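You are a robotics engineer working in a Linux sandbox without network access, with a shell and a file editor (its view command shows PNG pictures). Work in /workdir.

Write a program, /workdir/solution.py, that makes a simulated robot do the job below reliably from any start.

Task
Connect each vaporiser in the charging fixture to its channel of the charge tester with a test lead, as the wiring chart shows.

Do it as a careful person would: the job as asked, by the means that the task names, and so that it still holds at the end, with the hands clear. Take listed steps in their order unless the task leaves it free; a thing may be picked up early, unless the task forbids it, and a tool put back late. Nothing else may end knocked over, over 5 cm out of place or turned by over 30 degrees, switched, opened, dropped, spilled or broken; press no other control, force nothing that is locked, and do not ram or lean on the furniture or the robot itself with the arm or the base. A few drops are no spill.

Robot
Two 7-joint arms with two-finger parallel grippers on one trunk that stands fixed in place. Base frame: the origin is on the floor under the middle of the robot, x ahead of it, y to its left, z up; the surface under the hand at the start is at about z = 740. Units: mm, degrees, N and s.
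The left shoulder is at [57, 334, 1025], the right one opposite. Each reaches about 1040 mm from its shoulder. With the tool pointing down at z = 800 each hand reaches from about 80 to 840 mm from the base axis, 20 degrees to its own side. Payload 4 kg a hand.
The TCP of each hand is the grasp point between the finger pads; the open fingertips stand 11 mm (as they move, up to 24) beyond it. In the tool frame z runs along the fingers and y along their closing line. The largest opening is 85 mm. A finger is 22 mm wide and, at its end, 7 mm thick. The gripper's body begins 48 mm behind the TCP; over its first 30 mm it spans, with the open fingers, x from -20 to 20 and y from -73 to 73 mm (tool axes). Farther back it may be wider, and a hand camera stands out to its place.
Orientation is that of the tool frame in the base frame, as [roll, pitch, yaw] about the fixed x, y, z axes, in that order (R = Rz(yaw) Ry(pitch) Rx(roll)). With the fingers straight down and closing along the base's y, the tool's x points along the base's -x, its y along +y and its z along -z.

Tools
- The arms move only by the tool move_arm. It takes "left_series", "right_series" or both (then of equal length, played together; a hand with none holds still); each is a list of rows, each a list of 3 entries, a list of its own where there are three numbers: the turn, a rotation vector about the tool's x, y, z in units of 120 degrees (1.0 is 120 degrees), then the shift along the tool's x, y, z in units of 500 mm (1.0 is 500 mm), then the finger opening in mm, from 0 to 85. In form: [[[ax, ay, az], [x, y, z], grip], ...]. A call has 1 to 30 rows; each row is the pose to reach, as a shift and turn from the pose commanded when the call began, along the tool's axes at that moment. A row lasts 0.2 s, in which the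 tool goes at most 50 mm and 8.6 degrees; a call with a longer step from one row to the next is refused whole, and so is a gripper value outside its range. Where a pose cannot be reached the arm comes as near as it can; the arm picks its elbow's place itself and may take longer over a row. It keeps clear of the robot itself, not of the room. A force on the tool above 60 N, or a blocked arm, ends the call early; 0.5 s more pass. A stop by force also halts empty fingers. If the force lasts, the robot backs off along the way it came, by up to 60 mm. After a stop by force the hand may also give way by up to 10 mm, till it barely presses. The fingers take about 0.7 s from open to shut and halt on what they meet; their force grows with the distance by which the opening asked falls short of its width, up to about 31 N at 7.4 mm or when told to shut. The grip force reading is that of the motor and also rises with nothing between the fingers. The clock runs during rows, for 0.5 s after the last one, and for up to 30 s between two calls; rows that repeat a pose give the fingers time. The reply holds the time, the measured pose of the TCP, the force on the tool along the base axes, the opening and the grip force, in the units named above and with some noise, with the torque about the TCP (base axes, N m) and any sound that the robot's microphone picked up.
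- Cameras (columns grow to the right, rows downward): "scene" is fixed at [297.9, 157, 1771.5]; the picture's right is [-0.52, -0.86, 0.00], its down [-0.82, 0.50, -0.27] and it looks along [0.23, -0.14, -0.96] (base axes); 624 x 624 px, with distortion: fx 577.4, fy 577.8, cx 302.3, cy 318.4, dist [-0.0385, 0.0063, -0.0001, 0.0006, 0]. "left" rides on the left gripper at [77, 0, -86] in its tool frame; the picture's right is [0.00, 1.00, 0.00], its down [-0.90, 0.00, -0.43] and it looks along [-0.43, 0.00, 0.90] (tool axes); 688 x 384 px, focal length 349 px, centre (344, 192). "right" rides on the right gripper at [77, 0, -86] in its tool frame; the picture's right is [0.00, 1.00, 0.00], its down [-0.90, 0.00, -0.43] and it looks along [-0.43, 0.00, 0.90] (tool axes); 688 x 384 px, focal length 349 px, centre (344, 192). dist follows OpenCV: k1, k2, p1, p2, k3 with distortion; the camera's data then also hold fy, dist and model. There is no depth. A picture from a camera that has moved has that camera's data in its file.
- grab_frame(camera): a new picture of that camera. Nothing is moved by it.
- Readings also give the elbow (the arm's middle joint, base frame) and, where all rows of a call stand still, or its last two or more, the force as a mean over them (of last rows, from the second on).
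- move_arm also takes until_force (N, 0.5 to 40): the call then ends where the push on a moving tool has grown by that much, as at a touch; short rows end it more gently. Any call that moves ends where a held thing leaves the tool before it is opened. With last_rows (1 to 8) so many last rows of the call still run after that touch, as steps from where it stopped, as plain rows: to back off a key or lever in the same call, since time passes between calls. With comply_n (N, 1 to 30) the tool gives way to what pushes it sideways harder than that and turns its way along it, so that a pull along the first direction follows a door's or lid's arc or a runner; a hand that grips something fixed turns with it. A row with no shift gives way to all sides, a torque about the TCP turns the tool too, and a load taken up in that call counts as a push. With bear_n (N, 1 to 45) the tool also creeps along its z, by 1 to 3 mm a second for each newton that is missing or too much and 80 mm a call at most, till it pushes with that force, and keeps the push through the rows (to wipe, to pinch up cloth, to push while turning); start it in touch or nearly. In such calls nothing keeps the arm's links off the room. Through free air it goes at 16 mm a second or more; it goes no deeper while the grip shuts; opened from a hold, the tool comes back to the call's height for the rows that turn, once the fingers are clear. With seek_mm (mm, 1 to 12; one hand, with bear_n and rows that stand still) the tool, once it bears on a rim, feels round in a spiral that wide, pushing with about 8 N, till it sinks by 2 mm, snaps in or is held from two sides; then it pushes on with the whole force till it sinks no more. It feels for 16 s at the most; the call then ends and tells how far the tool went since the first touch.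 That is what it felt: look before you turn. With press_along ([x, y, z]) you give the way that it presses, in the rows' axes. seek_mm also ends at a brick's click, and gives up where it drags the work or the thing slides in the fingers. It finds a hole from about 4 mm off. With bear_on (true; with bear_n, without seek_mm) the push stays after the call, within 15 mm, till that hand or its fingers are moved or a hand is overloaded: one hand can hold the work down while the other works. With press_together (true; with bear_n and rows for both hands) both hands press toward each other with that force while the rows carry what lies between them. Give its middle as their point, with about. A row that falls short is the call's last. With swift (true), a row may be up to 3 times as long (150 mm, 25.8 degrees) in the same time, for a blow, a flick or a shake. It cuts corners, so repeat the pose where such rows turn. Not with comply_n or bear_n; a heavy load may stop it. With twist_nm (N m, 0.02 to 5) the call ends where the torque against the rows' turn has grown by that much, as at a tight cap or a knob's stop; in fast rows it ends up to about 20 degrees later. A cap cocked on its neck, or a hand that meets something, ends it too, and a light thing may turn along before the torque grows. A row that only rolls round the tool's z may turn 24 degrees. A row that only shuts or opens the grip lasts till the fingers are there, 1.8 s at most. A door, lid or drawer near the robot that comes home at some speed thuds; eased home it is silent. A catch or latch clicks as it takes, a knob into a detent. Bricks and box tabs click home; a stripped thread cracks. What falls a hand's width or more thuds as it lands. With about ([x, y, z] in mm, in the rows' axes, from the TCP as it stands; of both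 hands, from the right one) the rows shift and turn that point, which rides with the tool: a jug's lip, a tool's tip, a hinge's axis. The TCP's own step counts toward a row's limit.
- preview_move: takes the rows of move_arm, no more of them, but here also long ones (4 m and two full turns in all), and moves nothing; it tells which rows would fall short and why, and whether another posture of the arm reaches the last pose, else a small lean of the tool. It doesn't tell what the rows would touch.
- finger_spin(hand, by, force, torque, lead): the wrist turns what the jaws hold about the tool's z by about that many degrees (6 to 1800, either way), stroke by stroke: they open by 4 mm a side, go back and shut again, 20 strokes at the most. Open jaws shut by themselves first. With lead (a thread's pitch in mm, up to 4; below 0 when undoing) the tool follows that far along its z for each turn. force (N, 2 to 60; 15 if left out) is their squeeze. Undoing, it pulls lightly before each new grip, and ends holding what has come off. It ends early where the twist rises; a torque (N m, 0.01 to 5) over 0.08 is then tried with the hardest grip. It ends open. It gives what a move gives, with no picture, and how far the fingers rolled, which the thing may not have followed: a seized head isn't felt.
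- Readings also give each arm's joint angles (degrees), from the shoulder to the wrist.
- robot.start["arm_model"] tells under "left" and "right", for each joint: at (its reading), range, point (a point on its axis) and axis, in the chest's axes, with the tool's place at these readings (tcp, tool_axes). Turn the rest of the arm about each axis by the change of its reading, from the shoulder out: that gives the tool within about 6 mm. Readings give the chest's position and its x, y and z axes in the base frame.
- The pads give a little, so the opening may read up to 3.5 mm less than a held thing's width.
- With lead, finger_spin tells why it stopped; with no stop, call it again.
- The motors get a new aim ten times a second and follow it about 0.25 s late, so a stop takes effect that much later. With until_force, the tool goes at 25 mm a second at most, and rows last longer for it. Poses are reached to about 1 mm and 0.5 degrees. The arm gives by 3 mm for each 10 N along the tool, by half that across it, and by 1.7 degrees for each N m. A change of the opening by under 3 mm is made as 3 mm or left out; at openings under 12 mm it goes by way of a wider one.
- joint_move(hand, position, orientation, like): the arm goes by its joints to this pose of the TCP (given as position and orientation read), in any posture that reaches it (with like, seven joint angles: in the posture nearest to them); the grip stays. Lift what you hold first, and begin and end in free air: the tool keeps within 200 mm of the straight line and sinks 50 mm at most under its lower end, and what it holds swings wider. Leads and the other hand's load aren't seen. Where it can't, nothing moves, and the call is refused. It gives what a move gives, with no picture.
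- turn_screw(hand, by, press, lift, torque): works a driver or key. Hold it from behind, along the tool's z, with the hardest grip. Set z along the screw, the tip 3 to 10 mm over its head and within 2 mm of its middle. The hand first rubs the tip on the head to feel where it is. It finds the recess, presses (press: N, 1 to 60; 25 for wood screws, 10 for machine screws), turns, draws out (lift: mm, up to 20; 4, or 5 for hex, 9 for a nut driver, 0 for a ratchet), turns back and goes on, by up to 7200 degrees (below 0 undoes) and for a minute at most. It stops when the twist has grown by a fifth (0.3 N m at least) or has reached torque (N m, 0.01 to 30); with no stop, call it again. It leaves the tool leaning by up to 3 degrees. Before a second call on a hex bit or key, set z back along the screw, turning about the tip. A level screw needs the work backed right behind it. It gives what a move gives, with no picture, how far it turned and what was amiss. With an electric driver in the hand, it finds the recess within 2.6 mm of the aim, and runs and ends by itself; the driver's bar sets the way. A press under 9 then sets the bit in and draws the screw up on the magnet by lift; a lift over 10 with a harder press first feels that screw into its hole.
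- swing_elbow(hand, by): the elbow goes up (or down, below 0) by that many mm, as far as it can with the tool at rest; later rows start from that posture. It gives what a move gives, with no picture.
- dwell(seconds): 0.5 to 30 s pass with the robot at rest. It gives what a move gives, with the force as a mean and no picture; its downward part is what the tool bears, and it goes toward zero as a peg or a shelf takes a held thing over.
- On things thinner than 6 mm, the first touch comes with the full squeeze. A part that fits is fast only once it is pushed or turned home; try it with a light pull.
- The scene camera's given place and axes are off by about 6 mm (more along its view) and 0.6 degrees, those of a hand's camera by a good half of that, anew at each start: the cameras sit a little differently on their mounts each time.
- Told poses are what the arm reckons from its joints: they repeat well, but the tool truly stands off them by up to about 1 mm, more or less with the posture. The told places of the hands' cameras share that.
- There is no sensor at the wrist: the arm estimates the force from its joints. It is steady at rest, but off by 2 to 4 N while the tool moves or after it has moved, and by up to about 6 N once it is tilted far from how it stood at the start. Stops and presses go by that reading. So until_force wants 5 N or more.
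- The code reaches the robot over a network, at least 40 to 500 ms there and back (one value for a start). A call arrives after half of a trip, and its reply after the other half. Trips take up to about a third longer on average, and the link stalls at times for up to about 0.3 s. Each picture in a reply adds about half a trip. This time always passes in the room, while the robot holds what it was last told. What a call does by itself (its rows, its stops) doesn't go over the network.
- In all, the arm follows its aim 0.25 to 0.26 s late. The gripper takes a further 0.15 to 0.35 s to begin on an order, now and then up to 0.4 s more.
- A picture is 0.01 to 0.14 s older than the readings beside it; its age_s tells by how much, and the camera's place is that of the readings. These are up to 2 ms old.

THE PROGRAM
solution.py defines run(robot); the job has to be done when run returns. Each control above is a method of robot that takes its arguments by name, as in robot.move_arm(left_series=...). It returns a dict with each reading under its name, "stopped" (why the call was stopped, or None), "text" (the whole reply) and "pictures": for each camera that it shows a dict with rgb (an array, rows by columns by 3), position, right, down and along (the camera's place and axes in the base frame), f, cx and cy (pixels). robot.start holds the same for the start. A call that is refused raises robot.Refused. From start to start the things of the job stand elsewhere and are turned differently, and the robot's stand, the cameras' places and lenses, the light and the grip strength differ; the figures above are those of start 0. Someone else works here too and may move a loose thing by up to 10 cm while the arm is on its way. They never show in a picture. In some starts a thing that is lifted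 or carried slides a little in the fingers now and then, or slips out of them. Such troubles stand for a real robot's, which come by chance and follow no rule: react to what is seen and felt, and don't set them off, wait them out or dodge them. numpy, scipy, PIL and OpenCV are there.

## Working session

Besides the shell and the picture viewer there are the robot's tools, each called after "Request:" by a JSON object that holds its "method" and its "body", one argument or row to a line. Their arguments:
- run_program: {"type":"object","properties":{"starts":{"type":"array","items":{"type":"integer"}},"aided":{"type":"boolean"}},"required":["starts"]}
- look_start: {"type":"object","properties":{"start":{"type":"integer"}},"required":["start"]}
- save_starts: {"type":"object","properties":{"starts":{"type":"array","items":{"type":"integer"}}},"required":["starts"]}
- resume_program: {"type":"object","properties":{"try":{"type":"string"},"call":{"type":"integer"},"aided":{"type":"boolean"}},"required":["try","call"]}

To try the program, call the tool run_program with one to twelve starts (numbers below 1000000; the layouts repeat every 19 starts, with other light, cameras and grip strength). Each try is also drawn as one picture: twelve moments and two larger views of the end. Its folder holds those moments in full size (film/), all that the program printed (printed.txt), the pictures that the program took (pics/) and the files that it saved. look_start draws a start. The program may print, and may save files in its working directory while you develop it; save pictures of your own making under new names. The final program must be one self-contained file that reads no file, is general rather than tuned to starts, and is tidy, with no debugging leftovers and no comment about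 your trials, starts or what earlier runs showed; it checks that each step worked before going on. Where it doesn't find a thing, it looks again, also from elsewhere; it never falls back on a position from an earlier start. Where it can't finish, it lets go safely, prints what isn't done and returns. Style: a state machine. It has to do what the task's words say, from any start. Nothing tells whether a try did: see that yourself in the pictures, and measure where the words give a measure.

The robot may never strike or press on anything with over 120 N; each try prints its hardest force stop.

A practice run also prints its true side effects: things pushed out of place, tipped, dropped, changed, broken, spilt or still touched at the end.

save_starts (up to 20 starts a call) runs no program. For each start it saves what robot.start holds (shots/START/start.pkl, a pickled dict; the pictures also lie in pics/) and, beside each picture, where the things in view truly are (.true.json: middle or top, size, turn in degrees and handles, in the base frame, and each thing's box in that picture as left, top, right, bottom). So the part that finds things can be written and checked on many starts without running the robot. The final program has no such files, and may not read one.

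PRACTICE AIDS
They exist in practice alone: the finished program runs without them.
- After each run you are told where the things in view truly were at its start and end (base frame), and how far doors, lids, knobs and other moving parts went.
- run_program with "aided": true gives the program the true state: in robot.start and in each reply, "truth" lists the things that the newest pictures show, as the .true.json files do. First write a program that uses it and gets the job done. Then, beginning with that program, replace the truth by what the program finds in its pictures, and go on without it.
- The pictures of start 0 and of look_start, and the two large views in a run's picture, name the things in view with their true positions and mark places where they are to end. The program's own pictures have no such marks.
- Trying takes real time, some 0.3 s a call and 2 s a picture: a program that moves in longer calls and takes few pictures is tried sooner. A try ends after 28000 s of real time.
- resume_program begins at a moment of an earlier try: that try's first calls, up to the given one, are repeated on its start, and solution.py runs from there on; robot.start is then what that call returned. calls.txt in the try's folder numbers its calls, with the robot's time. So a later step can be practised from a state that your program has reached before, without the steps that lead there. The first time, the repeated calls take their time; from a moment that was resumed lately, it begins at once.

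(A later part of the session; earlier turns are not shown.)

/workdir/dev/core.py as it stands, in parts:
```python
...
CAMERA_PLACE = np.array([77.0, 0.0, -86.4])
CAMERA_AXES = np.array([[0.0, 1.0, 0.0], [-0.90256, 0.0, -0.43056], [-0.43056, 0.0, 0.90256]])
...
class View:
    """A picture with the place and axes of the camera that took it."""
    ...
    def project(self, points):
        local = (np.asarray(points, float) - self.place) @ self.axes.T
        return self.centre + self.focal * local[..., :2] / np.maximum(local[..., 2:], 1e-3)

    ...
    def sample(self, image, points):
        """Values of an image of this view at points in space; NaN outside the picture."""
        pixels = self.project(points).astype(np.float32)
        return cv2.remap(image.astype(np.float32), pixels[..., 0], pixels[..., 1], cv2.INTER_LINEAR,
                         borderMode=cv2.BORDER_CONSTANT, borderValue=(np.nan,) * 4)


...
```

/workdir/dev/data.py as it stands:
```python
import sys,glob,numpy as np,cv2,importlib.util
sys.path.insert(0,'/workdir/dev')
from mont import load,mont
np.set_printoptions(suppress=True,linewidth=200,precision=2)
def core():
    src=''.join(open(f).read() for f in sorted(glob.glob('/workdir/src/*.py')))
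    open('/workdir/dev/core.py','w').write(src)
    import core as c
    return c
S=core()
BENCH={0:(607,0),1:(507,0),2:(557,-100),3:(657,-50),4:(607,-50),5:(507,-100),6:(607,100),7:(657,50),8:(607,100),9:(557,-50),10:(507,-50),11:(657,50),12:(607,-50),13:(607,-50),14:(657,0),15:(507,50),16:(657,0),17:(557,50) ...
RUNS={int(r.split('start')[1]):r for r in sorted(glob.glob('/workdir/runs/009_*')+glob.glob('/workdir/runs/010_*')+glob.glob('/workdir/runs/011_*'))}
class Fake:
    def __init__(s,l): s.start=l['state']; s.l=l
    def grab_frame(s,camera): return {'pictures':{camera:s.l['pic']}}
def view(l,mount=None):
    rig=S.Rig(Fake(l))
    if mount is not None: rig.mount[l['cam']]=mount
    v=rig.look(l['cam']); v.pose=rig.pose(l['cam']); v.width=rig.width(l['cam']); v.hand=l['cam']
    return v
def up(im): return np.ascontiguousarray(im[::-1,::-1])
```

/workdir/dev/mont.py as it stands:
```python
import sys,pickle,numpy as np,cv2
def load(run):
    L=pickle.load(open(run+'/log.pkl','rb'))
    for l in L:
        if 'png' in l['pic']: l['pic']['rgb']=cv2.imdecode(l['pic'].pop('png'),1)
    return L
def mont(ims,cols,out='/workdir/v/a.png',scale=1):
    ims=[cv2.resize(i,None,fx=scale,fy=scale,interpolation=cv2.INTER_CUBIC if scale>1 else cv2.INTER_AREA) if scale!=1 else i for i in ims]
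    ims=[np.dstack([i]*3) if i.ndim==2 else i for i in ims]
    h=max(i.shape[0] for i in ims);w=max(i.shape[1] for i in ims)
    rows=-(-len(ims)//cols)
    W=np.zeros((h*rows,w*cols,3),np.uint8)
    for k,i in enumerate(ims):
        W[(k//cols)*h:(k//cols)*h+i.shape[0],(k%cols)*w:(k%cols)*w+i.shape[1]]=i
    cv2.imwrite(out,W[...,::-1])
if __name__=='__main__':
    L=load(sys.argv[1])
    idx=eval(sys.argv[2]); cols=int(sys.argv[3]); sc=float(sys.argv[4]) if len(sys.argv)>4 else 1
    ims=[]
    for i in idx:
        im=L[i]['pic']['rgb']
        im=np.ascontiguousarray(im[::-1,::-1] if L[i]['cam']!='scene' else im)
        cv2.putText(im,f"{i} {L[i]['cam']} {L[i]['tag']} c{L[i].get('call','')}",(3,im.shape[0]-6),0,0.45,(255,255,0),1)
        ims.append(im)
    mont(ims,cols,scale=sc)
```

View /workdir/v/a.png

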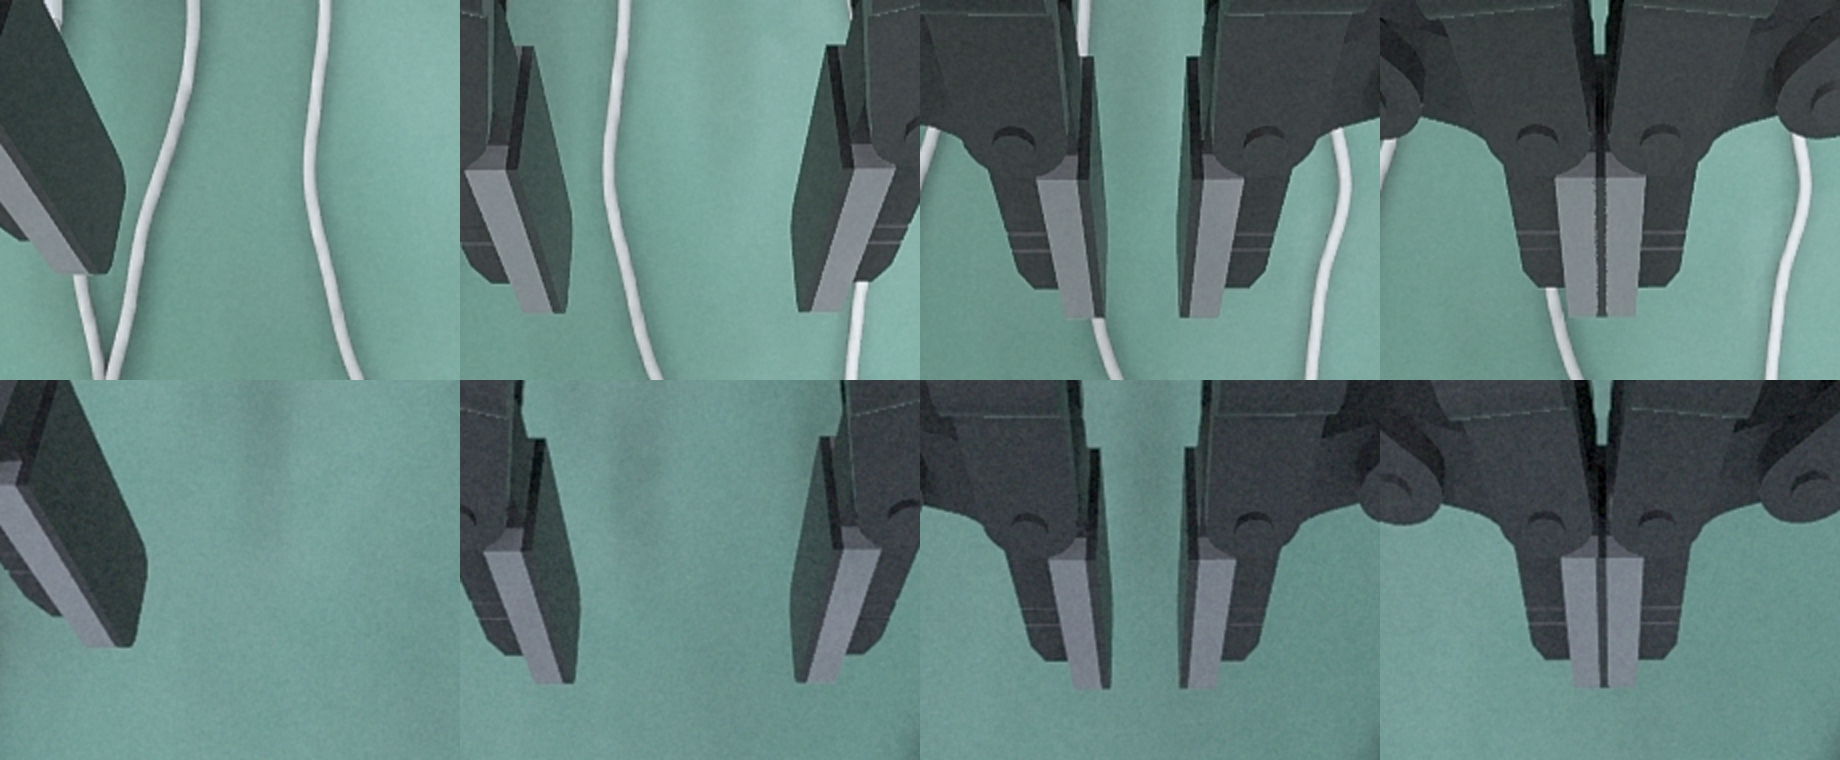

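```bash
cd /workdir; cat > src/b_calib.py <<'E'


# ---------------------------------------------------------------- fitting outlines

def edge_points(start, end, count):
    """Points spread along a straight edge, and its direction at each."""
    start, end = np.array(start, float), np.array(end, float)
    points = start + np.linspace(0.0, 1.0, count)[:, None] * (end - start)
    return points, np.tile((end - start) / np.linalg.norm(end - start), (count, 1))


def edge_normals(view, points, directions, inside):
    """Pixels of edge points, and the unit normals there that lead away from the points `inside`."""
    pixels = view.project(points)
    tangent = view.project(points + 0.1 * directions) - pixels
    normals = tangent[:, ::-1] * [1.0, -1.0] / np.linalg.norm(tangent, axis=1, keepdims=True)
    outward = np.sign(np.sum(normals * (pixels - view.project(inside)), axis=1, keepdims=True))
    return pixels, normals * outward


def values_at(image, pixels):
    return ndimage.map_coordinates(image, [pixels[..., 1], pixels[..., 0]], order=1, mode="nearest")


def steepest_rise(image, pixels, normals, reach):
    """For each pixel, the place along its normal where the image rises fastest, and that slope."""
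    steps = np.arange(-reach - 1.5, reach + 1.51, 0.25)
    profile = values_at(image, pixels[:, None] + steps[None, :, None] * normals[:, None])
    slope = 4.0 * ndimage.gaussian_filter1d(profile, 2.5, axis=1, order=1, mode="nearest")[:, 5:-5]
    rows, peak = np.arange(len(pixels)), slope[:, 1:-1].argmax(axis=1) + 1
    before, top, after = (slope[rows, peak + k] for k in (-1, 0, 1))
    nudge = np.clip(0.5 * (before - after) / np.minimum(before - 2.0 * top + after, -1e-9), -1.0, 1.0)
    return pixels + (steps[5:-5][peak] + 0.25 * nudge)[:, None] * normals, top


# ---------------------------------------------------------------- camera mounts

def fingertip(opening):
    """How far the fingertips stand beyond the TCP at an opening."""
    return 11.0 - 44.17 + math.sqrt(57.49 ** 2 - (opening / 2.0 - 5.7) ** 2)


def pad_outline(opening):
    """Edges of both finger pads that stand against the background: points, directions, inner points."""
    tip, parts = fingertip(opening), []
    for side in (-1.0, 1.0):
        face = side * opening / 2.0
        for start, end, count in (((-11, face, tip - 33), (-11, face, tip - 4), 14),
                                  ((-7, face, tip), (7, face, tip), 10),
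                                  ((11, face + side, tip), (11, face + 5.5 * side, tip), 8)):
            parts.append(edge_points(start, end, count) + (np.tile([0.0, face + 3 * side, tip - 10], (count, 1)),))
    return [np.concatenate(column) for column in zip(*parts)]


def fit_mount(shots):
    """Camera place and axes in the tool frame from (view, opening) shots of the fingers over the mat.
    Returns None where the outline doesn't fit."""
    def camera(change, view):
        axes = Rotation.from_rotvec(change[3:6], degrees=True).as_matrix() @ CAMERA_AXES
        return View(None, CAMERA_PLACE + change[:3], axes, view.focal, view.centre)

    def misses(change):
        gaps = [np.sum((camera(change, view).project(pad_outline(opening + change[6 + k])[0]) - found) * normals, 1)
                for k, ((view, opening), (found, normals)) in enumerate(zip(shots, edges))]
        return np.concatenate(gaps + [change[:3] / 3.0, change[3:6] / 0.25, change[6:] / 0.3])

    def contrast(change):
        total = 0.0
        for (view, opening), image in zip(shots, images):
            pixels, normals = edge_normals(camera(change, view), *pad_outline(opening))
            total += np.minimum(values_at(image, pixels + 2 * normals) - values_at(image, pixels - 2 * normals), 80).sum()
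        return total

    images = [3.0 * view.rgb[..., 1] - 2.0 * view.rgb[..., 0] for view, _ in shots]
    spare, span = np.zeros(3 + len(shots)), np.arange(-8.0, 8.1, 1.0)
    change = np.r_[np.zeros(3), spare]
    for _ in range(2):
        change = max((np.r_[x, y, change[2], spare] for x in span for y in span), key=contrast)
        ray = np.array([-0.55, 0.0, 0.83])
        change = max((change + np.r_[depth * ray, spare] for depth in span), key=contrast)
    for reach in (5.0, 3.0, 2.0):
        edges = []
        for (view, opening), image in zip(shots, images):
            pixels, normals = edge_normals(camera(change, view), *pad_outline(opening))
            edges.append((steepest_rise(image, pixels, normals, reach)[0], normals))
        change = optimize.least_squares(misses, change, loss="soft_l1", f_scale=0.7).x
    if np.mean(np.abs(misses(change)) < 0.8) < 0.7:
        return None
    fitted = camera(change, shots[0][0])
    return fitted.place, fitted.axes
E
cat > /tmp/t.py <<'E'
from data import *
import time,pickle
from scipy.spatial.transform import Rotation as Rot
M={}
res=[]
for s in range(19):
    L=load(RUNS[s])
    for k,h in enumerate(S.HANDS):
        out=[]
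        for idx in ((12,14),(10,16),(12,18)):
            vs=[view(L[i+k]) for i in idx]; t=time.time()
            m=S.fit_mount([(v,v.width) for v in vs]); t=time.time()-t
            if m is None: out.append(None); continue
            out.append(np.r_[m[0]-S.CAMERA_PLACE,Rot.from_matrix(m[1]@S.CAMERA_AXES.T).as_rotvec(degrees=True)])
            if idx==(12,14):
                M[s,h]=m; r=[]
                for v in vs:
                    c=S.View(None,m[0],m[1],v.focal,v.centre); px,n=S.edge_normals(c,*S.pad_outline(v.width))
                    f,_=S.steepest_rise(3.*v.rgb[...,1]-2.*v.rgb[...,0],px,n,2); r.append(((f-px)*n).sum(1))
                res.append(np.concatenate(r))
        print(s,h,*out,round(t,2))
print(np.median(res,0).reshape(4,-1).round(1)); print(np.std(res,0).mean())
pickle.dump(M,open('dev/mounts.pkl','wb'))
E
./py /tmp/t.py
```

```text
0 left None [-4.71 -0.56  7.46  1.12  0.1  -0.28] None 0.34
0 right None None None 0.41
1 left [-1.21  2.97  2.58 -0.14 -0.3  -0.02] [-1.42  3.    4.93  0.82 -0.29 -0.1 ] None 0.4
1 right None None None 0.39
2 left None None None 0.38
2 right None None [ 9.    0.36 -0.56  1.76  0.   -0.14] 0.42
3 left None None None 0.4
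3 right [-1.11  2.5   3.46 -0.07  0.06 -0.18] [-0.63  2.28  3.91  0.34 -0.   -0.08] [-0.84  2.09  4.02  0.32 -0.07  0.  ] 0.36
4 left [-0.98  0.04  2.11 -0.35  0.2  -0.05] [ 1.84  0.2   5.5   2.18  0.25 -0.12] None 0.4
4 right [-3.32  1.22 -4.03 -2.73  0.22  0.05] [-2.61  1.24 -3.71 -2.37  0.21 -0.01] [-2.25  0.96 -3.01 -2.07  0.09  0.  ] 0.43
5 left None [ 7.38 -2.26 -2.62  0.51  0.06  0.29] [ 8.55 -2.16 -4.71  0.39  0.12  0.14] 0.48
5 right None None None 0.4
6 left None None None 0.37
6 right None [-4.33  2.37 -4.86 -2.52 -0.17  0.05] None 0.42
7 left None None None 0.39
7 right None None None 0.38
8 left None None None 0.4
8 right None [ 4.65 -0.1  -8.7   0.72 -0.08 -0.06] None 0.38
9 left [ 8.87  2.01 -6.92  0.21 -0.08  0.04] None [ 9.21  1.89 -6.49  0.4  -0.1   0.05] 0.41
9 right None None None 0.38
10 left None [ 6.75 -0.59  0.57  0.71 -0.09 -0.07] None 0.42
10 right None None None 0.43
11 left None None [ 6.27  0.99 -1.98  0.57  0.04  0.08] 0.37
11 right [-2.24 -3.59  3.85  0.79  0.09  0.41] [-1.45 -3.48  3.01  0.74  0.14  0.32] None 0.43
12 left None None [ 5.1  -1.22 -8.52  0.67 -0.03 -0.32] 0.39
12 right None [ 6.   -2.84 -3.03  0.29 -0.11  0.02] None 0.38
13 left None None [ 9.18 -0.64 -3.29  0.84 -0.    0.12] 0.42
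13 right None None None 0.37
14 left None None [ 5.69  2.7  -7.68  0.17 -0.05 -0.07] 0.41
14 right None None None 0.38
15 left [ 7.14  0.64 -8.94  0.73 -0.03 -0.23] None [ 4.71  0.56 -7.65  0.15 -0.06 -0.15] 0.39
15 right None [ 2.17  0.26 12.64  3.92  0.12 -0.24] None 0.36
16 left [ 3.93 -3.69  6.21  1.89 -0.18 -0.04] None [ 1.64 -3.11  3.39 -0.22 -0.01 -0.33] 0.41
16 right None None [  7.31   0.   -10.12   0.53   0.01   0.14] 0.42
17 left None None None 0.42
17 right None None None 0.4
18 left [-1.05  0.96 -3.76 -2.69 -0.02 -0.09] None None 0.37
18 right None None None 0.44
[[ 1.2 -0.1  0.1 -0.  -0.1 -0.1 -0.4  0.4 -0.2 -0.3 -0.1  0.7  0.8 -0.5  0.1 -0.  -0.2 -0.2  0.  -0.1 -0.2  0.1 -0.1 -0.3 -0.8 -0.2 -0.2 -1.  -0.6 -1.  -0.1 -0.4]
 [ 0.9  0.  -0.1 -0.2 -0.3 -0.2 -0.2 -0.8  0.   0.1 -0.3 -0.6  0.  -0.1  0.  -0.2 -0.1 -0.  -0.2 -0.3 -0.1 -0.1 -0.3 -0.3 -0.8 -0.2 -0.5 -0.1 -0.4 -1.  -0.2 -0.9]
 [-0.6 -0.3 -0.6 -0.3 -0.4 -0.6 -0.5 -0.3 -0.5 -0.4 -0.5 -0.5 -0.5 -0.6 -0.4 -0.2 -0.3 -0.4 -0.2 -0.3 -0.4 -0.1 -0.3 -0.4 -0.6  0.1 -0.2 -0.2 -0.4 -0.3 -0.4 -0.2]
 [-0.5 -0.6 -0.1 -0.6 -0.2 -0.5 -0.4 -0.4 -0.4 -0.3 -0.5 -0.5 -0.4 -0.3 -0.2 -0.3 -0.3 -0.2 -0.1 -0.1 -0.3 -0.2 -0.  -0.1 -0.5 -0.1  0.1 -0.3 -0.6 -0.4 -0.4 -0.8]]
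1.1562465613994732
```

```bash
cd /workdir; cat > /tmp/t.py <<'E'
from data import *
ims=[]
for s,k in ((0,0),(13,1)):
    L=load(RUNS[s])
    for i in (12,14):
        l=L[i+k]; v=view(l); c=S.View(None,S.CAMERA_PLACE,S.CAMERA_AXES,v.focal,v.centre)
        B=np.clip(3.*v.rgb[...,1]-2.*v.rgb[...,0],0,255).astype(np.uint8)
        im=cv2.resize(np.dstack([B]*3),None,fx=2,fy=2)
        px,n=S.edge_normals(c,*S.pad_outline(v.width))
        for p,q in zip(px,n):
            cv2.line(im,tuple((p*2+.5).astype(int)),tuple((p*2+.5+8*q).astype(int)),(255,0,0),1)
        ims.append(up(im)[:350,250:1130])
mont(ims,2)
E
./py /tmp/t.py
```

```text
(no output)
```

View /workdir/v/a.png

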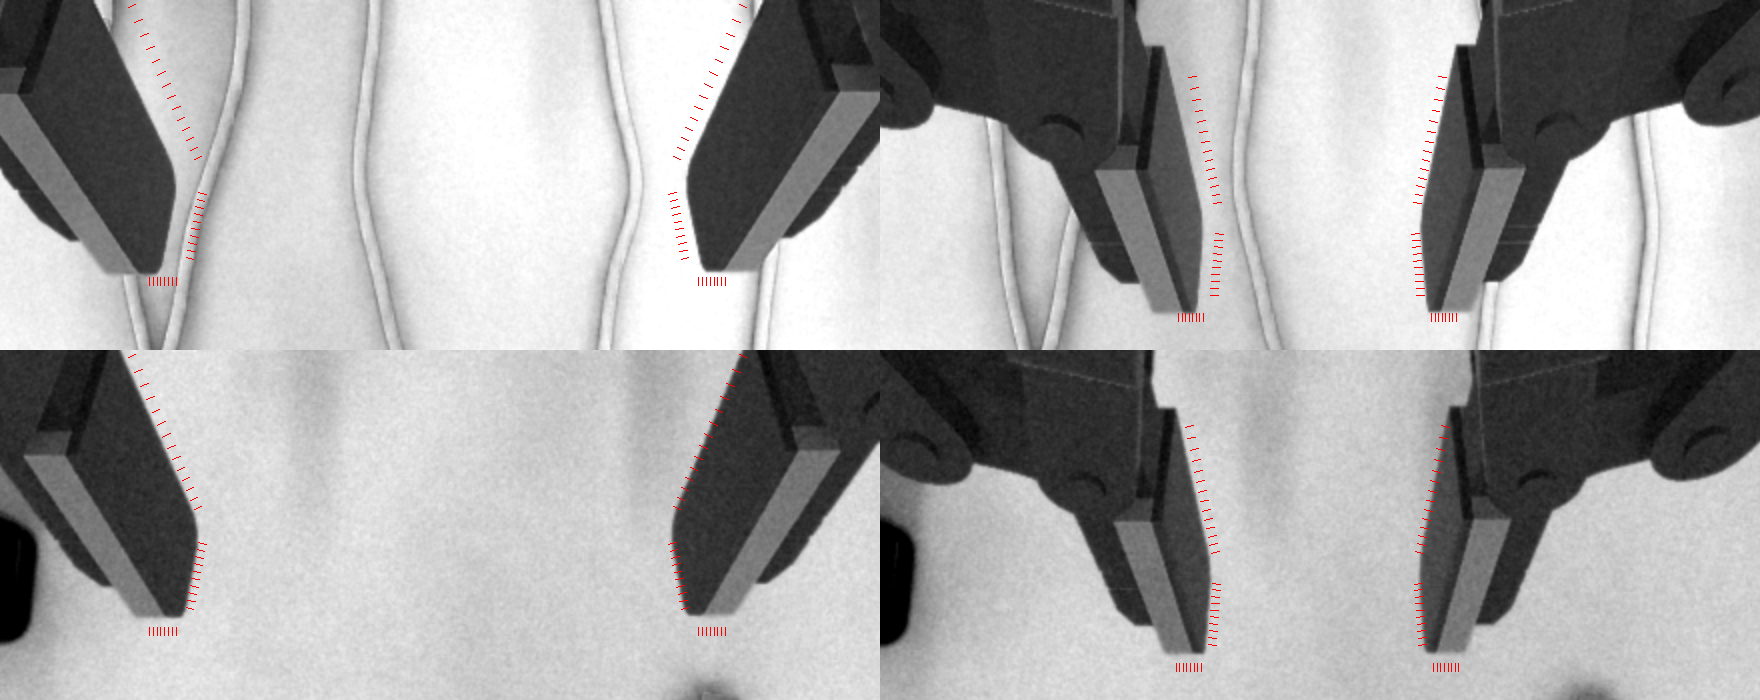

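```bash
cd /workdir; python3 - <<'E'
s=open('src/b_calib.py').read()
a=s.index("    def contrast(change):"); b=s.index("    for reach in (5.0")
s=s[:a]+'''    images = [3.0 * view.rgb[..., 1] - 2.0 * view.rgb[..., 0] for view, _ in shots]
    change = np.zeros(6 + len(shots))
    shifts = np.mgrid[-9:10, -9:10, -9:10].reshape(3, -1).T.astype(float)
    contrast = 0.0
    for (view, opening), image in zip(shots, images):
        points, directions, inside = pad_outline(opening)
        normals = edge_normals(camera(change, view), points, directions, inside)[1]
        pixels = camera(change, view).project(points - shifts[:, None])
        rise = values_at(image, pixels + 2.5 * normals) - values_at(image, pixels - 2.5 * normals)
        contrast = contrast + np.minimum(rise, 120.0).sum(axis=1)
    change[:3] = shifts[contrast.argmax()]
'''+s[b:]
open('src/b_calib.py','w').write(s)
E
cat > /tmp/cal.py <<'E'
from data import *
import time,pickle
from scipy.spatial.transform import Rotation as Rot
M={}
res=[];allo=[]
for s in range(19):
    L=load(RUNS[s])
    for k,h in enumerate(S.HANDS):
        out=[]
        for idx in ((12,14),(10,16),(12,18)):
            vs=[view(L[i+k]) for i in idx]; t=time.time()
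            m=S.fit_mount([(v,v.width) for v in vs]); t=time.time()-t
            if m is None: out.append(None); continue
            out.append(np.r_[m[0]-S.CAMERA_PLACE,Rot.from_matrix(m[1]@S.CAMERA_AXES.T).as_rotvec(degrees=True)])
            if idx==(12,14):
                M[s,h]=m; r=[]; allo.append(out[-1])
                for v in vs:
                    c=S.View(None,m[0],m[1],v.focal,v.centre); px,n=S.edge_normals(c,*S.pad_outline(v.width))
                    f,_=S.steepest_rise(3.*v.rgb[...,1]-2.*v.rgb[...,0],px,n,2); r.append(((f-px)*n).sum(1))
                res.append(np.concatenate(r))
        if s<6 or any(o is None for o in out): print(s,h,*out,round(t,2))
print(np.median(res,0).reshape(4,-1).round(1)); print(np.std(res,0).mean()); print(np.mean(allo,0),np.std(allo,0))
pickle.dump(M,open('dev/mounts.pkl','wb'))
E
./py /tmp/cal.py
```

```text
0 left None None [ 0.3  -0.54 -0.76 -0.1   0.05 -0.57] 0.19
0 right None None None 0.21
1 left None None None 0.18
1 right None None None 0.18
2 left None None None 0.17
2 right None None None 0.17
3 left None None None 0.19
3 right None None None 0.17
4 left None None None 0.18
4 right None None None 0.19
5 left None [ 9.57 -2.54 -1.93  1.46 -0.08  0.19] [ 8.82 -2.48 -2.56  1.    0.    0.14] 0.18
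5 right None None None 0.18
6 left None None None 0.17
6 right None None None 0.17
7 left None None None 0.16
7 right None None None 0.17
8 left None None [ 2.95  1.11 -2.67  1.26  0.11 -0.25] 0.18
8 right None [ 4.7  -0.12 -8.88  0.69 -0.09 -0.07] None 0.17
9 left None None None 0.17
9 right None None None 0.18
10 left None [ 6.15 -0.42 -0.06  0.34 -0.02 -0.03] None 0.17
10 right None None None 0.18
11 left None None [ 6.88  0.98 -1.76  0.85  0.03  0.1 ] 0.18
11 right None None None 0.18
12 left [ 4.94 -1.47 -8.91  0.52 -0.11 -0.37] None [ 5.96 -1.5  -7.01  1.32 -0.16 -0.31] 0.17
12 right None [ 6.   -2.84 -3.03  0.29 -0.11  0.02] None 0.18
13 left None None [ 9.18 -0.64 -3.29  0.84 -0.    0.12] 0.18
13 right None None None 0.17
14 left None None [ 5.69  2.7  -7.68  0.17 -0.05 -0.07] 0.18
14 right None None None 0.19
15 left None None [ 7.41  0.66 -6.9   1.26 -0.02 -0.16] 0.18
15 right None [ 2.99 -0.21  6.98  0.69 -0.03  0.  ] None 0.18
16 left None [ 5.68 -3.95  4.55  0.8  -0.28 -0.07] [ 6.12 -3.89  5.02  1.11 -0.27 -0.06] 0.17
16 right None None None 0.19
17 left None None None 0.17
17 right None None None 0.16
18 left None None None 0.17
18 right None None None 0.16
[[ 1.2  0.8 -2.1 -0.7  0.2  1.  -2.1 -0.3 -0.6 -2.3  2.1  0.3 -2.2 -2.3 -2.2 -2.2 -2.2 -2.2 -2.3 -2.3 -2.3 -2.2 -2.2 -2.2 -2.2 -2.1 -0.5 -0.4 -0.4 -0.5 -1.1 -0.4]
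 [-2.3 -0.8 -1.6  1.4 -1.2 -0.   2.2  1.2 -0.5 -2.2 -0.5  2.2  0.5 -1.  -1.8 -1.  -0.1  0.7  1.9  2.3 -2.2 -2.2 -1.3 -0.3 -2.2 -2.  -0.8 -0.5 -0.6 -0.6 -1.3 -0.6]
 [-2.3 -2.2 -2.2 -2.3 -2.3 -2.2 -2.3 -2.3 -2.2  0.6 -2.3 -2.2 -2.2 -2.3 -1.6 -1.5 -1.3 -1.3 -1.6 -1.5 -1.3 -1.3 -1.6 -1.5  0.5  0.5  0.4  0.3  0.6  0.6  0.6  0.5]
 [-2.3 -2.3 -2.3 -2.3 -2.2 -2.2 -2.2 -2.3 -2.3 -2.2 -2.2 -2.3 -2.3 -2.3 -1.7 -1.4 -1.6 -1.4 -1.3 -1.1 -1.5 -1.5 -1.3 -1.3  0.4  0.5  0.4 -0.4 -2.2  0.5  0.5  0.5]]
0.0
[ 4.94 -1.47 -8.91  0.52 -0.11 -0.37] [0. 0. 0. 0. 0. 0.]
```

```bash
cd /workdir; cat > /tmp/cal2.py <<'E'
from data import *
import pickle
from scipy import optimize
from scipy.spatial.transform import Rotation as Rot
D=[]
for s in range(19):
    L=load(RUNS[s])
    for k,h in enumerate(S.HANDS):
        cam=[]
        for i in (10,12,14,16,18):
            v=view(L[i+k]); B=3.*v.rgb[...,1]-2.*v.rgb[...,0]
            c=S.View(None,S.CAMERA_PLACE,S.CAMERA_AXES,v.focal,v.centre)
            px,n=S.edge_normals(c,*S.pad_outline(v.width)); F=[]
            for half in (slice(0,32),slice(32,64)):
                sh=np.mgrid[-22:23,-22:23].reshape(2,-1).T
                q=px[half][None]+sh[:,None]
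                sc=np.minimum(S.values_at(B,q+2*n[half])-S.values_at(B,q-2*n[half]),120).sum(1)
                F.append(S.steepest_rise(B,px[half]+sh[sc.argmax()],n[half],3)[0])
            cam.append((v.width,np.concatenate(F),n))
        D.append(cam)
pickle.dump(D,open('/tmp/D.pkl','wb'))
# line corners
def line(p):
    for _ in range(2):
        m=p.mean(0);d=np.linalg.svd(p-m)[2][0];nn=np.array([-d[1],d[0]]);r=np.abs((p-m)@nn);p=p[r<=max(0.5,np.percentile(r,70))]
    return np.r_[nn,-nn@m]
C=[]
for cam in D:
    cc=[]
    for w,F,n in cam:
        o=[]
        for f in (F[:32],F[32:]):
            l=[line(f[:14]),line(f[14:24]),np.array([0,1,-np.median(f[24:,1])])]
            for a,b in((0,1),(1,2)):
                x=np.cross(l[a],l[b]);o.append(x[:2]/x[2])
        cc.append(o)
    C.append(cc)
C=np.array(C); c=S.View(None,S.CAMERA_PLACE,S.CAMERA_AXES,348.6,np.array([344,192.]))
for j in range(5):
    w=np.mean([cam[j][0] for cam in D]);t=S.fingertip(w)
    print(round(w,1),'seen',np.median(C[:,j],0).ravel(),'\n   model',c.project([[-11,-w/2,t],[11,-w/2,t],[-11,w/2,t],[11,w/2,t]]).ravel())
    print('   mean',np.mean(C[:,j],0).ravel(),np.std(C[:,j],0).ravel())
E
./py /tmp/cal2.py
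```

```text
85.1 seen [226.09 295.62 217.41 249.44 459.38 294.99 467.79 248.94] 
   model [225.98 296.   216.37 244.94 462.02 296.   471.63 244.94]
   mean [226.   294.44 217.57 248.18 461.3  294.22 469.9  247.35] [5.92 5.99 6.73 7.44 6.29 6.01 7.12 6.48]
85.1 seen [226.08 295.64 217.44 250.15 459.41 295.12 467.76 249.25] 
   model [225.98 296.   216.37 244.94 462.02 296.   471.63 244.94]
   mean [226.02 294.44 217.63 248.46 461.33 294.19 469.98 246.93] [5.92 5.97 6.76 7.12 6.31 6.05 7.19 7.05]
40.2 seen [292.05 275.9  288.99 232.08 393.83 275.18 396.76 231.59] 
   model [292.59 275.3  288.75 226.9  395.41 275.3  399.25 226.9 ]
   mean [292.24 274.67 289.15 231.13 395.09 274.35 398.11 230.99] [4.88 5.24 5.26 5.34 4.84 5.5  5.22 5.45]
24.1 seen [312.66 272.92 310.83 229.79 373.24 273.61 374.83 229.56] 
   model [313.51 272.88 311.25 224.8  374.49 272.88 376.75 224.8 ]
   mean [313.14 272.16 311.24 228.89 374.25 271.95 375.97 228.85] [4.74 5.56 4.94 5.31 4.63 6.28 5.01 5.35]
13.0 seen [326.62 273.87 325.51 229.13 359.47 273.79 360.64 229.15] 
   model [327.54 272.33 326.32 224.32 360.46 272.33 361.68 224.32]
   mean [327.11 273.07 325.77 228.38 360.24 273.24 361.5  228.28] [4.63 7.18 4.77 5.31 4.63 6.26 4.92 5.13]
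```

```bash
cd /workdir; cat > /tmp/cal3.py <<'E'
from data import *
import pickle
from scipy import optimize,sparse
from scipy.spatial.transform import Rotation as Rot
D=pickle.load(open('/tmp/D.pkl','rb'))
cen=np.array([343.5,191.5])
def outline(w,g):
    p=S.pad_outline(w+g[0]+g[1]*(w-40)/45)[0].copy()
    for o in(0,32):
        p[o+24:o+32,0]+=g[2]; p[o:o+14,0]+=g[3]
    p[:,2]+=g[4]*(w>60)
    return p
def res(x,full=False):
    g=x[:5];r=[];R=[]
    for k,cam in enumerate(D):
        c=x[5+6*k:11+6*k]; v=S.View(None,S.CAMERA_PLACE+c[:3],Rot.from_rotvec(c[3:],degrees=True).as_matrix()@S.CAMERA_AXES,348.6,cen)
        e=[((v.project(outline(w,g))-F)*n).sum(1) for w,F,n in cam]; R.append(e)
        r+=e+[c[:3]/3,c[3:]/0.25]
    return np.array(R) if full else np.concatenate(r)
n=5*64+6
J=sparse.lil_matrix((38*n,5+6*38)); J[:,:5]=1
for k in range(38): J[k*n:(k+1)*n,5+6*k:11+6*k]=1
o=optimize.least_squares(res,np.zeros(5+6*38),jac_sparsity=J,loss='soft_l1',f_scale=0.5,max_nfev=40,x_scale='jac')
print(o.x[:5]); c=o.x[5:].reshape(-1,6); print(c.mean(0),c.std(0)); R=res(o.x,True)
print(np.median(R,0)[:,:32].round(1)); print(np.median(np.abs(R)),np.mean(np.abs(R)<.8)); print(c[:12])
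E
./py /tmp/cal3.py
```

```text
[-0.37 -0.61 -0.51  2.03 -0.22]
[ 1.04  0.11  0.64 -0.    0.05 -0.07] [2.27 1.52 3.55 0.23 0.18 0.26]
[[-0.4  0.1  0.1  0.1  0.1  0.1  0.1  0.1  0.1  0.1  0.   0.1  0.1  0.1  0.7  0.1 -0.  -0.1 -0.  -0.  -0.1 -0.1 -0.1 -0.1  0.1  0.1  0.4  0.2  0.1  0.1  0.1  0.1]
 [-0.4  0.   0.1  0.1  0.1  0.   0.1  0.1  0.1  0.1  0.1  0.1  0.1  0.1  0.7  0.1 -0.1 -0.  -0.  -0.1 -0.1 -0.1 -0.1 -0.1  0.2  0.2  0.4  0.2  0.1  0.1  0.1  0.1]
 [ 0.1 -0.1 -0.1 -0.1 -0.  -0.1  0.  -0.  -0.1 -0.1 -0.   0.  -0.  -0.1  0.4  0.1 -0.  -0.1 -0.1 -0.1 -0.  -0.1 -0.1 -0.1 -0.1 -0.   0.3  0.   0.1  0.   0.  -0. ]
 [ 0.2  0.1 -0.1 -0.1 -0.1 -0.1 -0.1 -0.  -0.1 -0.1 -0.1 -0.  -0.1  0.   0.2 -0.  -0.1 -0.1 -0.1 -0.2 -0.2 -0.1 -0.1 -0.1 -0.1  0.  -0.1 -0.1 -0.1 -0.1 -0.1 -0.1]
 [ 0.3  0.2  0.2  0.2  0.1  0.1 -0.  -0.   0.  -0.1 -0.  -0.1 -0.1 -0.   0.1  0.1 -0.   0.  -0.  -0.   0.   0.   0.1  0.2 -0.1 -0.  -0.1 -0.1 -0.1 -0.1 -0.1 -0.1]]
0.18520043611480808 0.9439967105263158
[[-4.48 -0.56  7.59  0.09  0.19 -0.24]
 [ 0.1  -3.07  2.99 -0.15  0.4  -0.16]
 [ 0.07  2.75  4.71  0.2  -0.32 -0.06]
 [ 1.75 -0.92  0.12 -0.12  0.08 -0.01]
 [ 1.83  2.28 -0.23 -0.01 -0.16  0.19]
 [ 3.92  0.14  0.04  0.16  0.02 -0.09]
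 [-3.13 -0.6   2.85 -0.1   0.08 -0.49]
 [ 0.39  2.01  5.06  0.1  -0.03 -0.01]
 [ 1.45 -0.17  4.85  0.65  0.21  0.06]
 [-2.44  0.26  5.57 -0.07 -0.    0.47]
 [ 4.77 -1.52 -1.61 -0.05  0.39 -0.12]
 [ 2.93  0.68  0.37 -0.05 -0.07 -0.11]]
```

```bash
cd /workdir; cat > /tmp/t.py <<'E'
from data import *
ims=[]
for s in (3,9,13,15,10,16):
    L=load(RUNS[s]); ims+=[up(L[i]['pic']['rgb']) for i in (2,3,6,7)]
mont(ims,4,scale=0.62)
for s in range(19):
    L=load(RUNS[s]); F,y0=BENCH[s]; v=view(L[6]); hsv=cv2.cvtColor(v.rgb.astype(np.float32)/255,cv2.COLOR_RGB2HSV)
    P=np.array([[[F+25,y0+y,792] for y in (288,238,188,138,88)]+[[F-60,y0+200,740]]],float)
    print(s,v.sample(cv2.medianBlur(hsv,5),P)[0].round(2).tolist().__repr__()[:0],np.array2string(v.sample(cv2.medianBlur(hsv,5),P)[0].T.ravel(),precision=2))
E
./py /tmp/t.py
```

```text
0  [  0.48  48.29 132.03 221.84 209.11 187.05   0.67   0.78   0.6    0.73   0.08   0.05   0.73   0.87   0.64   0.75   0.96   0.72]
1  [  0.53  49.45 132.59 221.29 204.   164.46   0.67   0.78   0.63   0.74   0.09   0.37   0.65   0.79   0.6    0.7    0.89   0.46]
2  [359.48  48.52 133.26 222.78 216.61 170.21   0.68   0.78   0.63   0.74   0.1    0.34   0.67   0.81   0.6    0.71   0.93   0.35]
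3  [  1.56  45.78 126.78 221.9   54.43 152.49   0.72   0.82   0.59   0.71   0.     0.32   0.67   0.8    0.57   0.64   0.85   0.44]
4  [  1.01  47.14 129.34 221.76 206.41 157.5    0.7    0.8    0.6    0.72   0.04   0.34   0.67   0.82   0.6    0.68   0.88   0.47]
5  [  0.59  48.64 132.68 222.35 210.   165.46   0.69   0.79   0.62   0.75   0.11   0.36   0.57   0.69   0.52   0.61   0.79   0.39]
6  [  1.27  50.17 132.26 221.58 200.85 163.8    0.67   0.79   0.62   0.75   0.11   0.38   0.65   0.8    0.6    0.69   0.9    0.47]
7  [  1.12  46.51 128.8  221.67 200.   155.     0.71   0.81   0.61   0.71   0.02   0.33   0.6    0.73   0.53   0.6    0.78   0.43]
8  [  1.47  45.88 128.27 221.74 176.25 153.96   0.71   0.81   0.59   0.71   0.     0.32   0.68   0.82   0.58   0.64   0.82   0.41]
9  [358.7   50.77 135.33 221.78 208.2  168.95   0.67   0.77   0.64   0.76   0.16   0.39   0.54   0.66   0.5    0.62   0.78   0.41]
10  [  2.57  47.3  126.64 220.49  60.   150.38   0.71   0.81   0.6    0.7    0.02   0.33   0.78   0.91   0.65   0.69   0.89   0.49]
11  [  1.51  48.54 128.8  221.26 193.33 127.73   0.7    0.81   0.61   0.71   0.04   0.06   0.67   0.79   0.58   0.65   0.83   0.56]
12  [  0.52  48.02 131.33 221.57 210.   162.44   0.69   0.79   0.6    0.73   0.03   0.35   0.67   0.8    0.6    0.69   0.85   0.46]
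13  [  0.59  47.23 130.58 221.71 211.62 160.5    0.69   0.8    0.61   0.73   0.05   0.35   0.58   0.69   0.5    0.56   0.71   0.4 ]
14  [  2.08  44.87 125.29 222.    25.24 147.85   0.72   0.82   0.59   0.69   0.05   0.3    0.67   0.8    0.53   0.57   0.76   0.42]
15  [  0.63  47.86 131.08 221.89 210.22 162.81   0.69   0.8    0.62   0.75   0.07   0.35   0.56   0.65   0.47   0.54   0.71   0.36]
16  [  1.55  47.23 128.05 221.32 183.19 153.81   0.71   0.82   0.6    0.71   0.02   0.35   0.61   0.74   0.53   0.59   0.76   0.42]
17  [  0.51  46.22 130.56 223.28 234.   163.08   0.68   0.79   0.59   0.71   0.04   0.33   0.68   0.81   0.57   0.68   0.88   0.46]
18  [  1.99  44.95 123.85 222.89   6.67 145.71   0.72   0.77   0.56   0.67   0.04   0.28   0.82   0.93   0.65   0.5    0.93   0.49]
```

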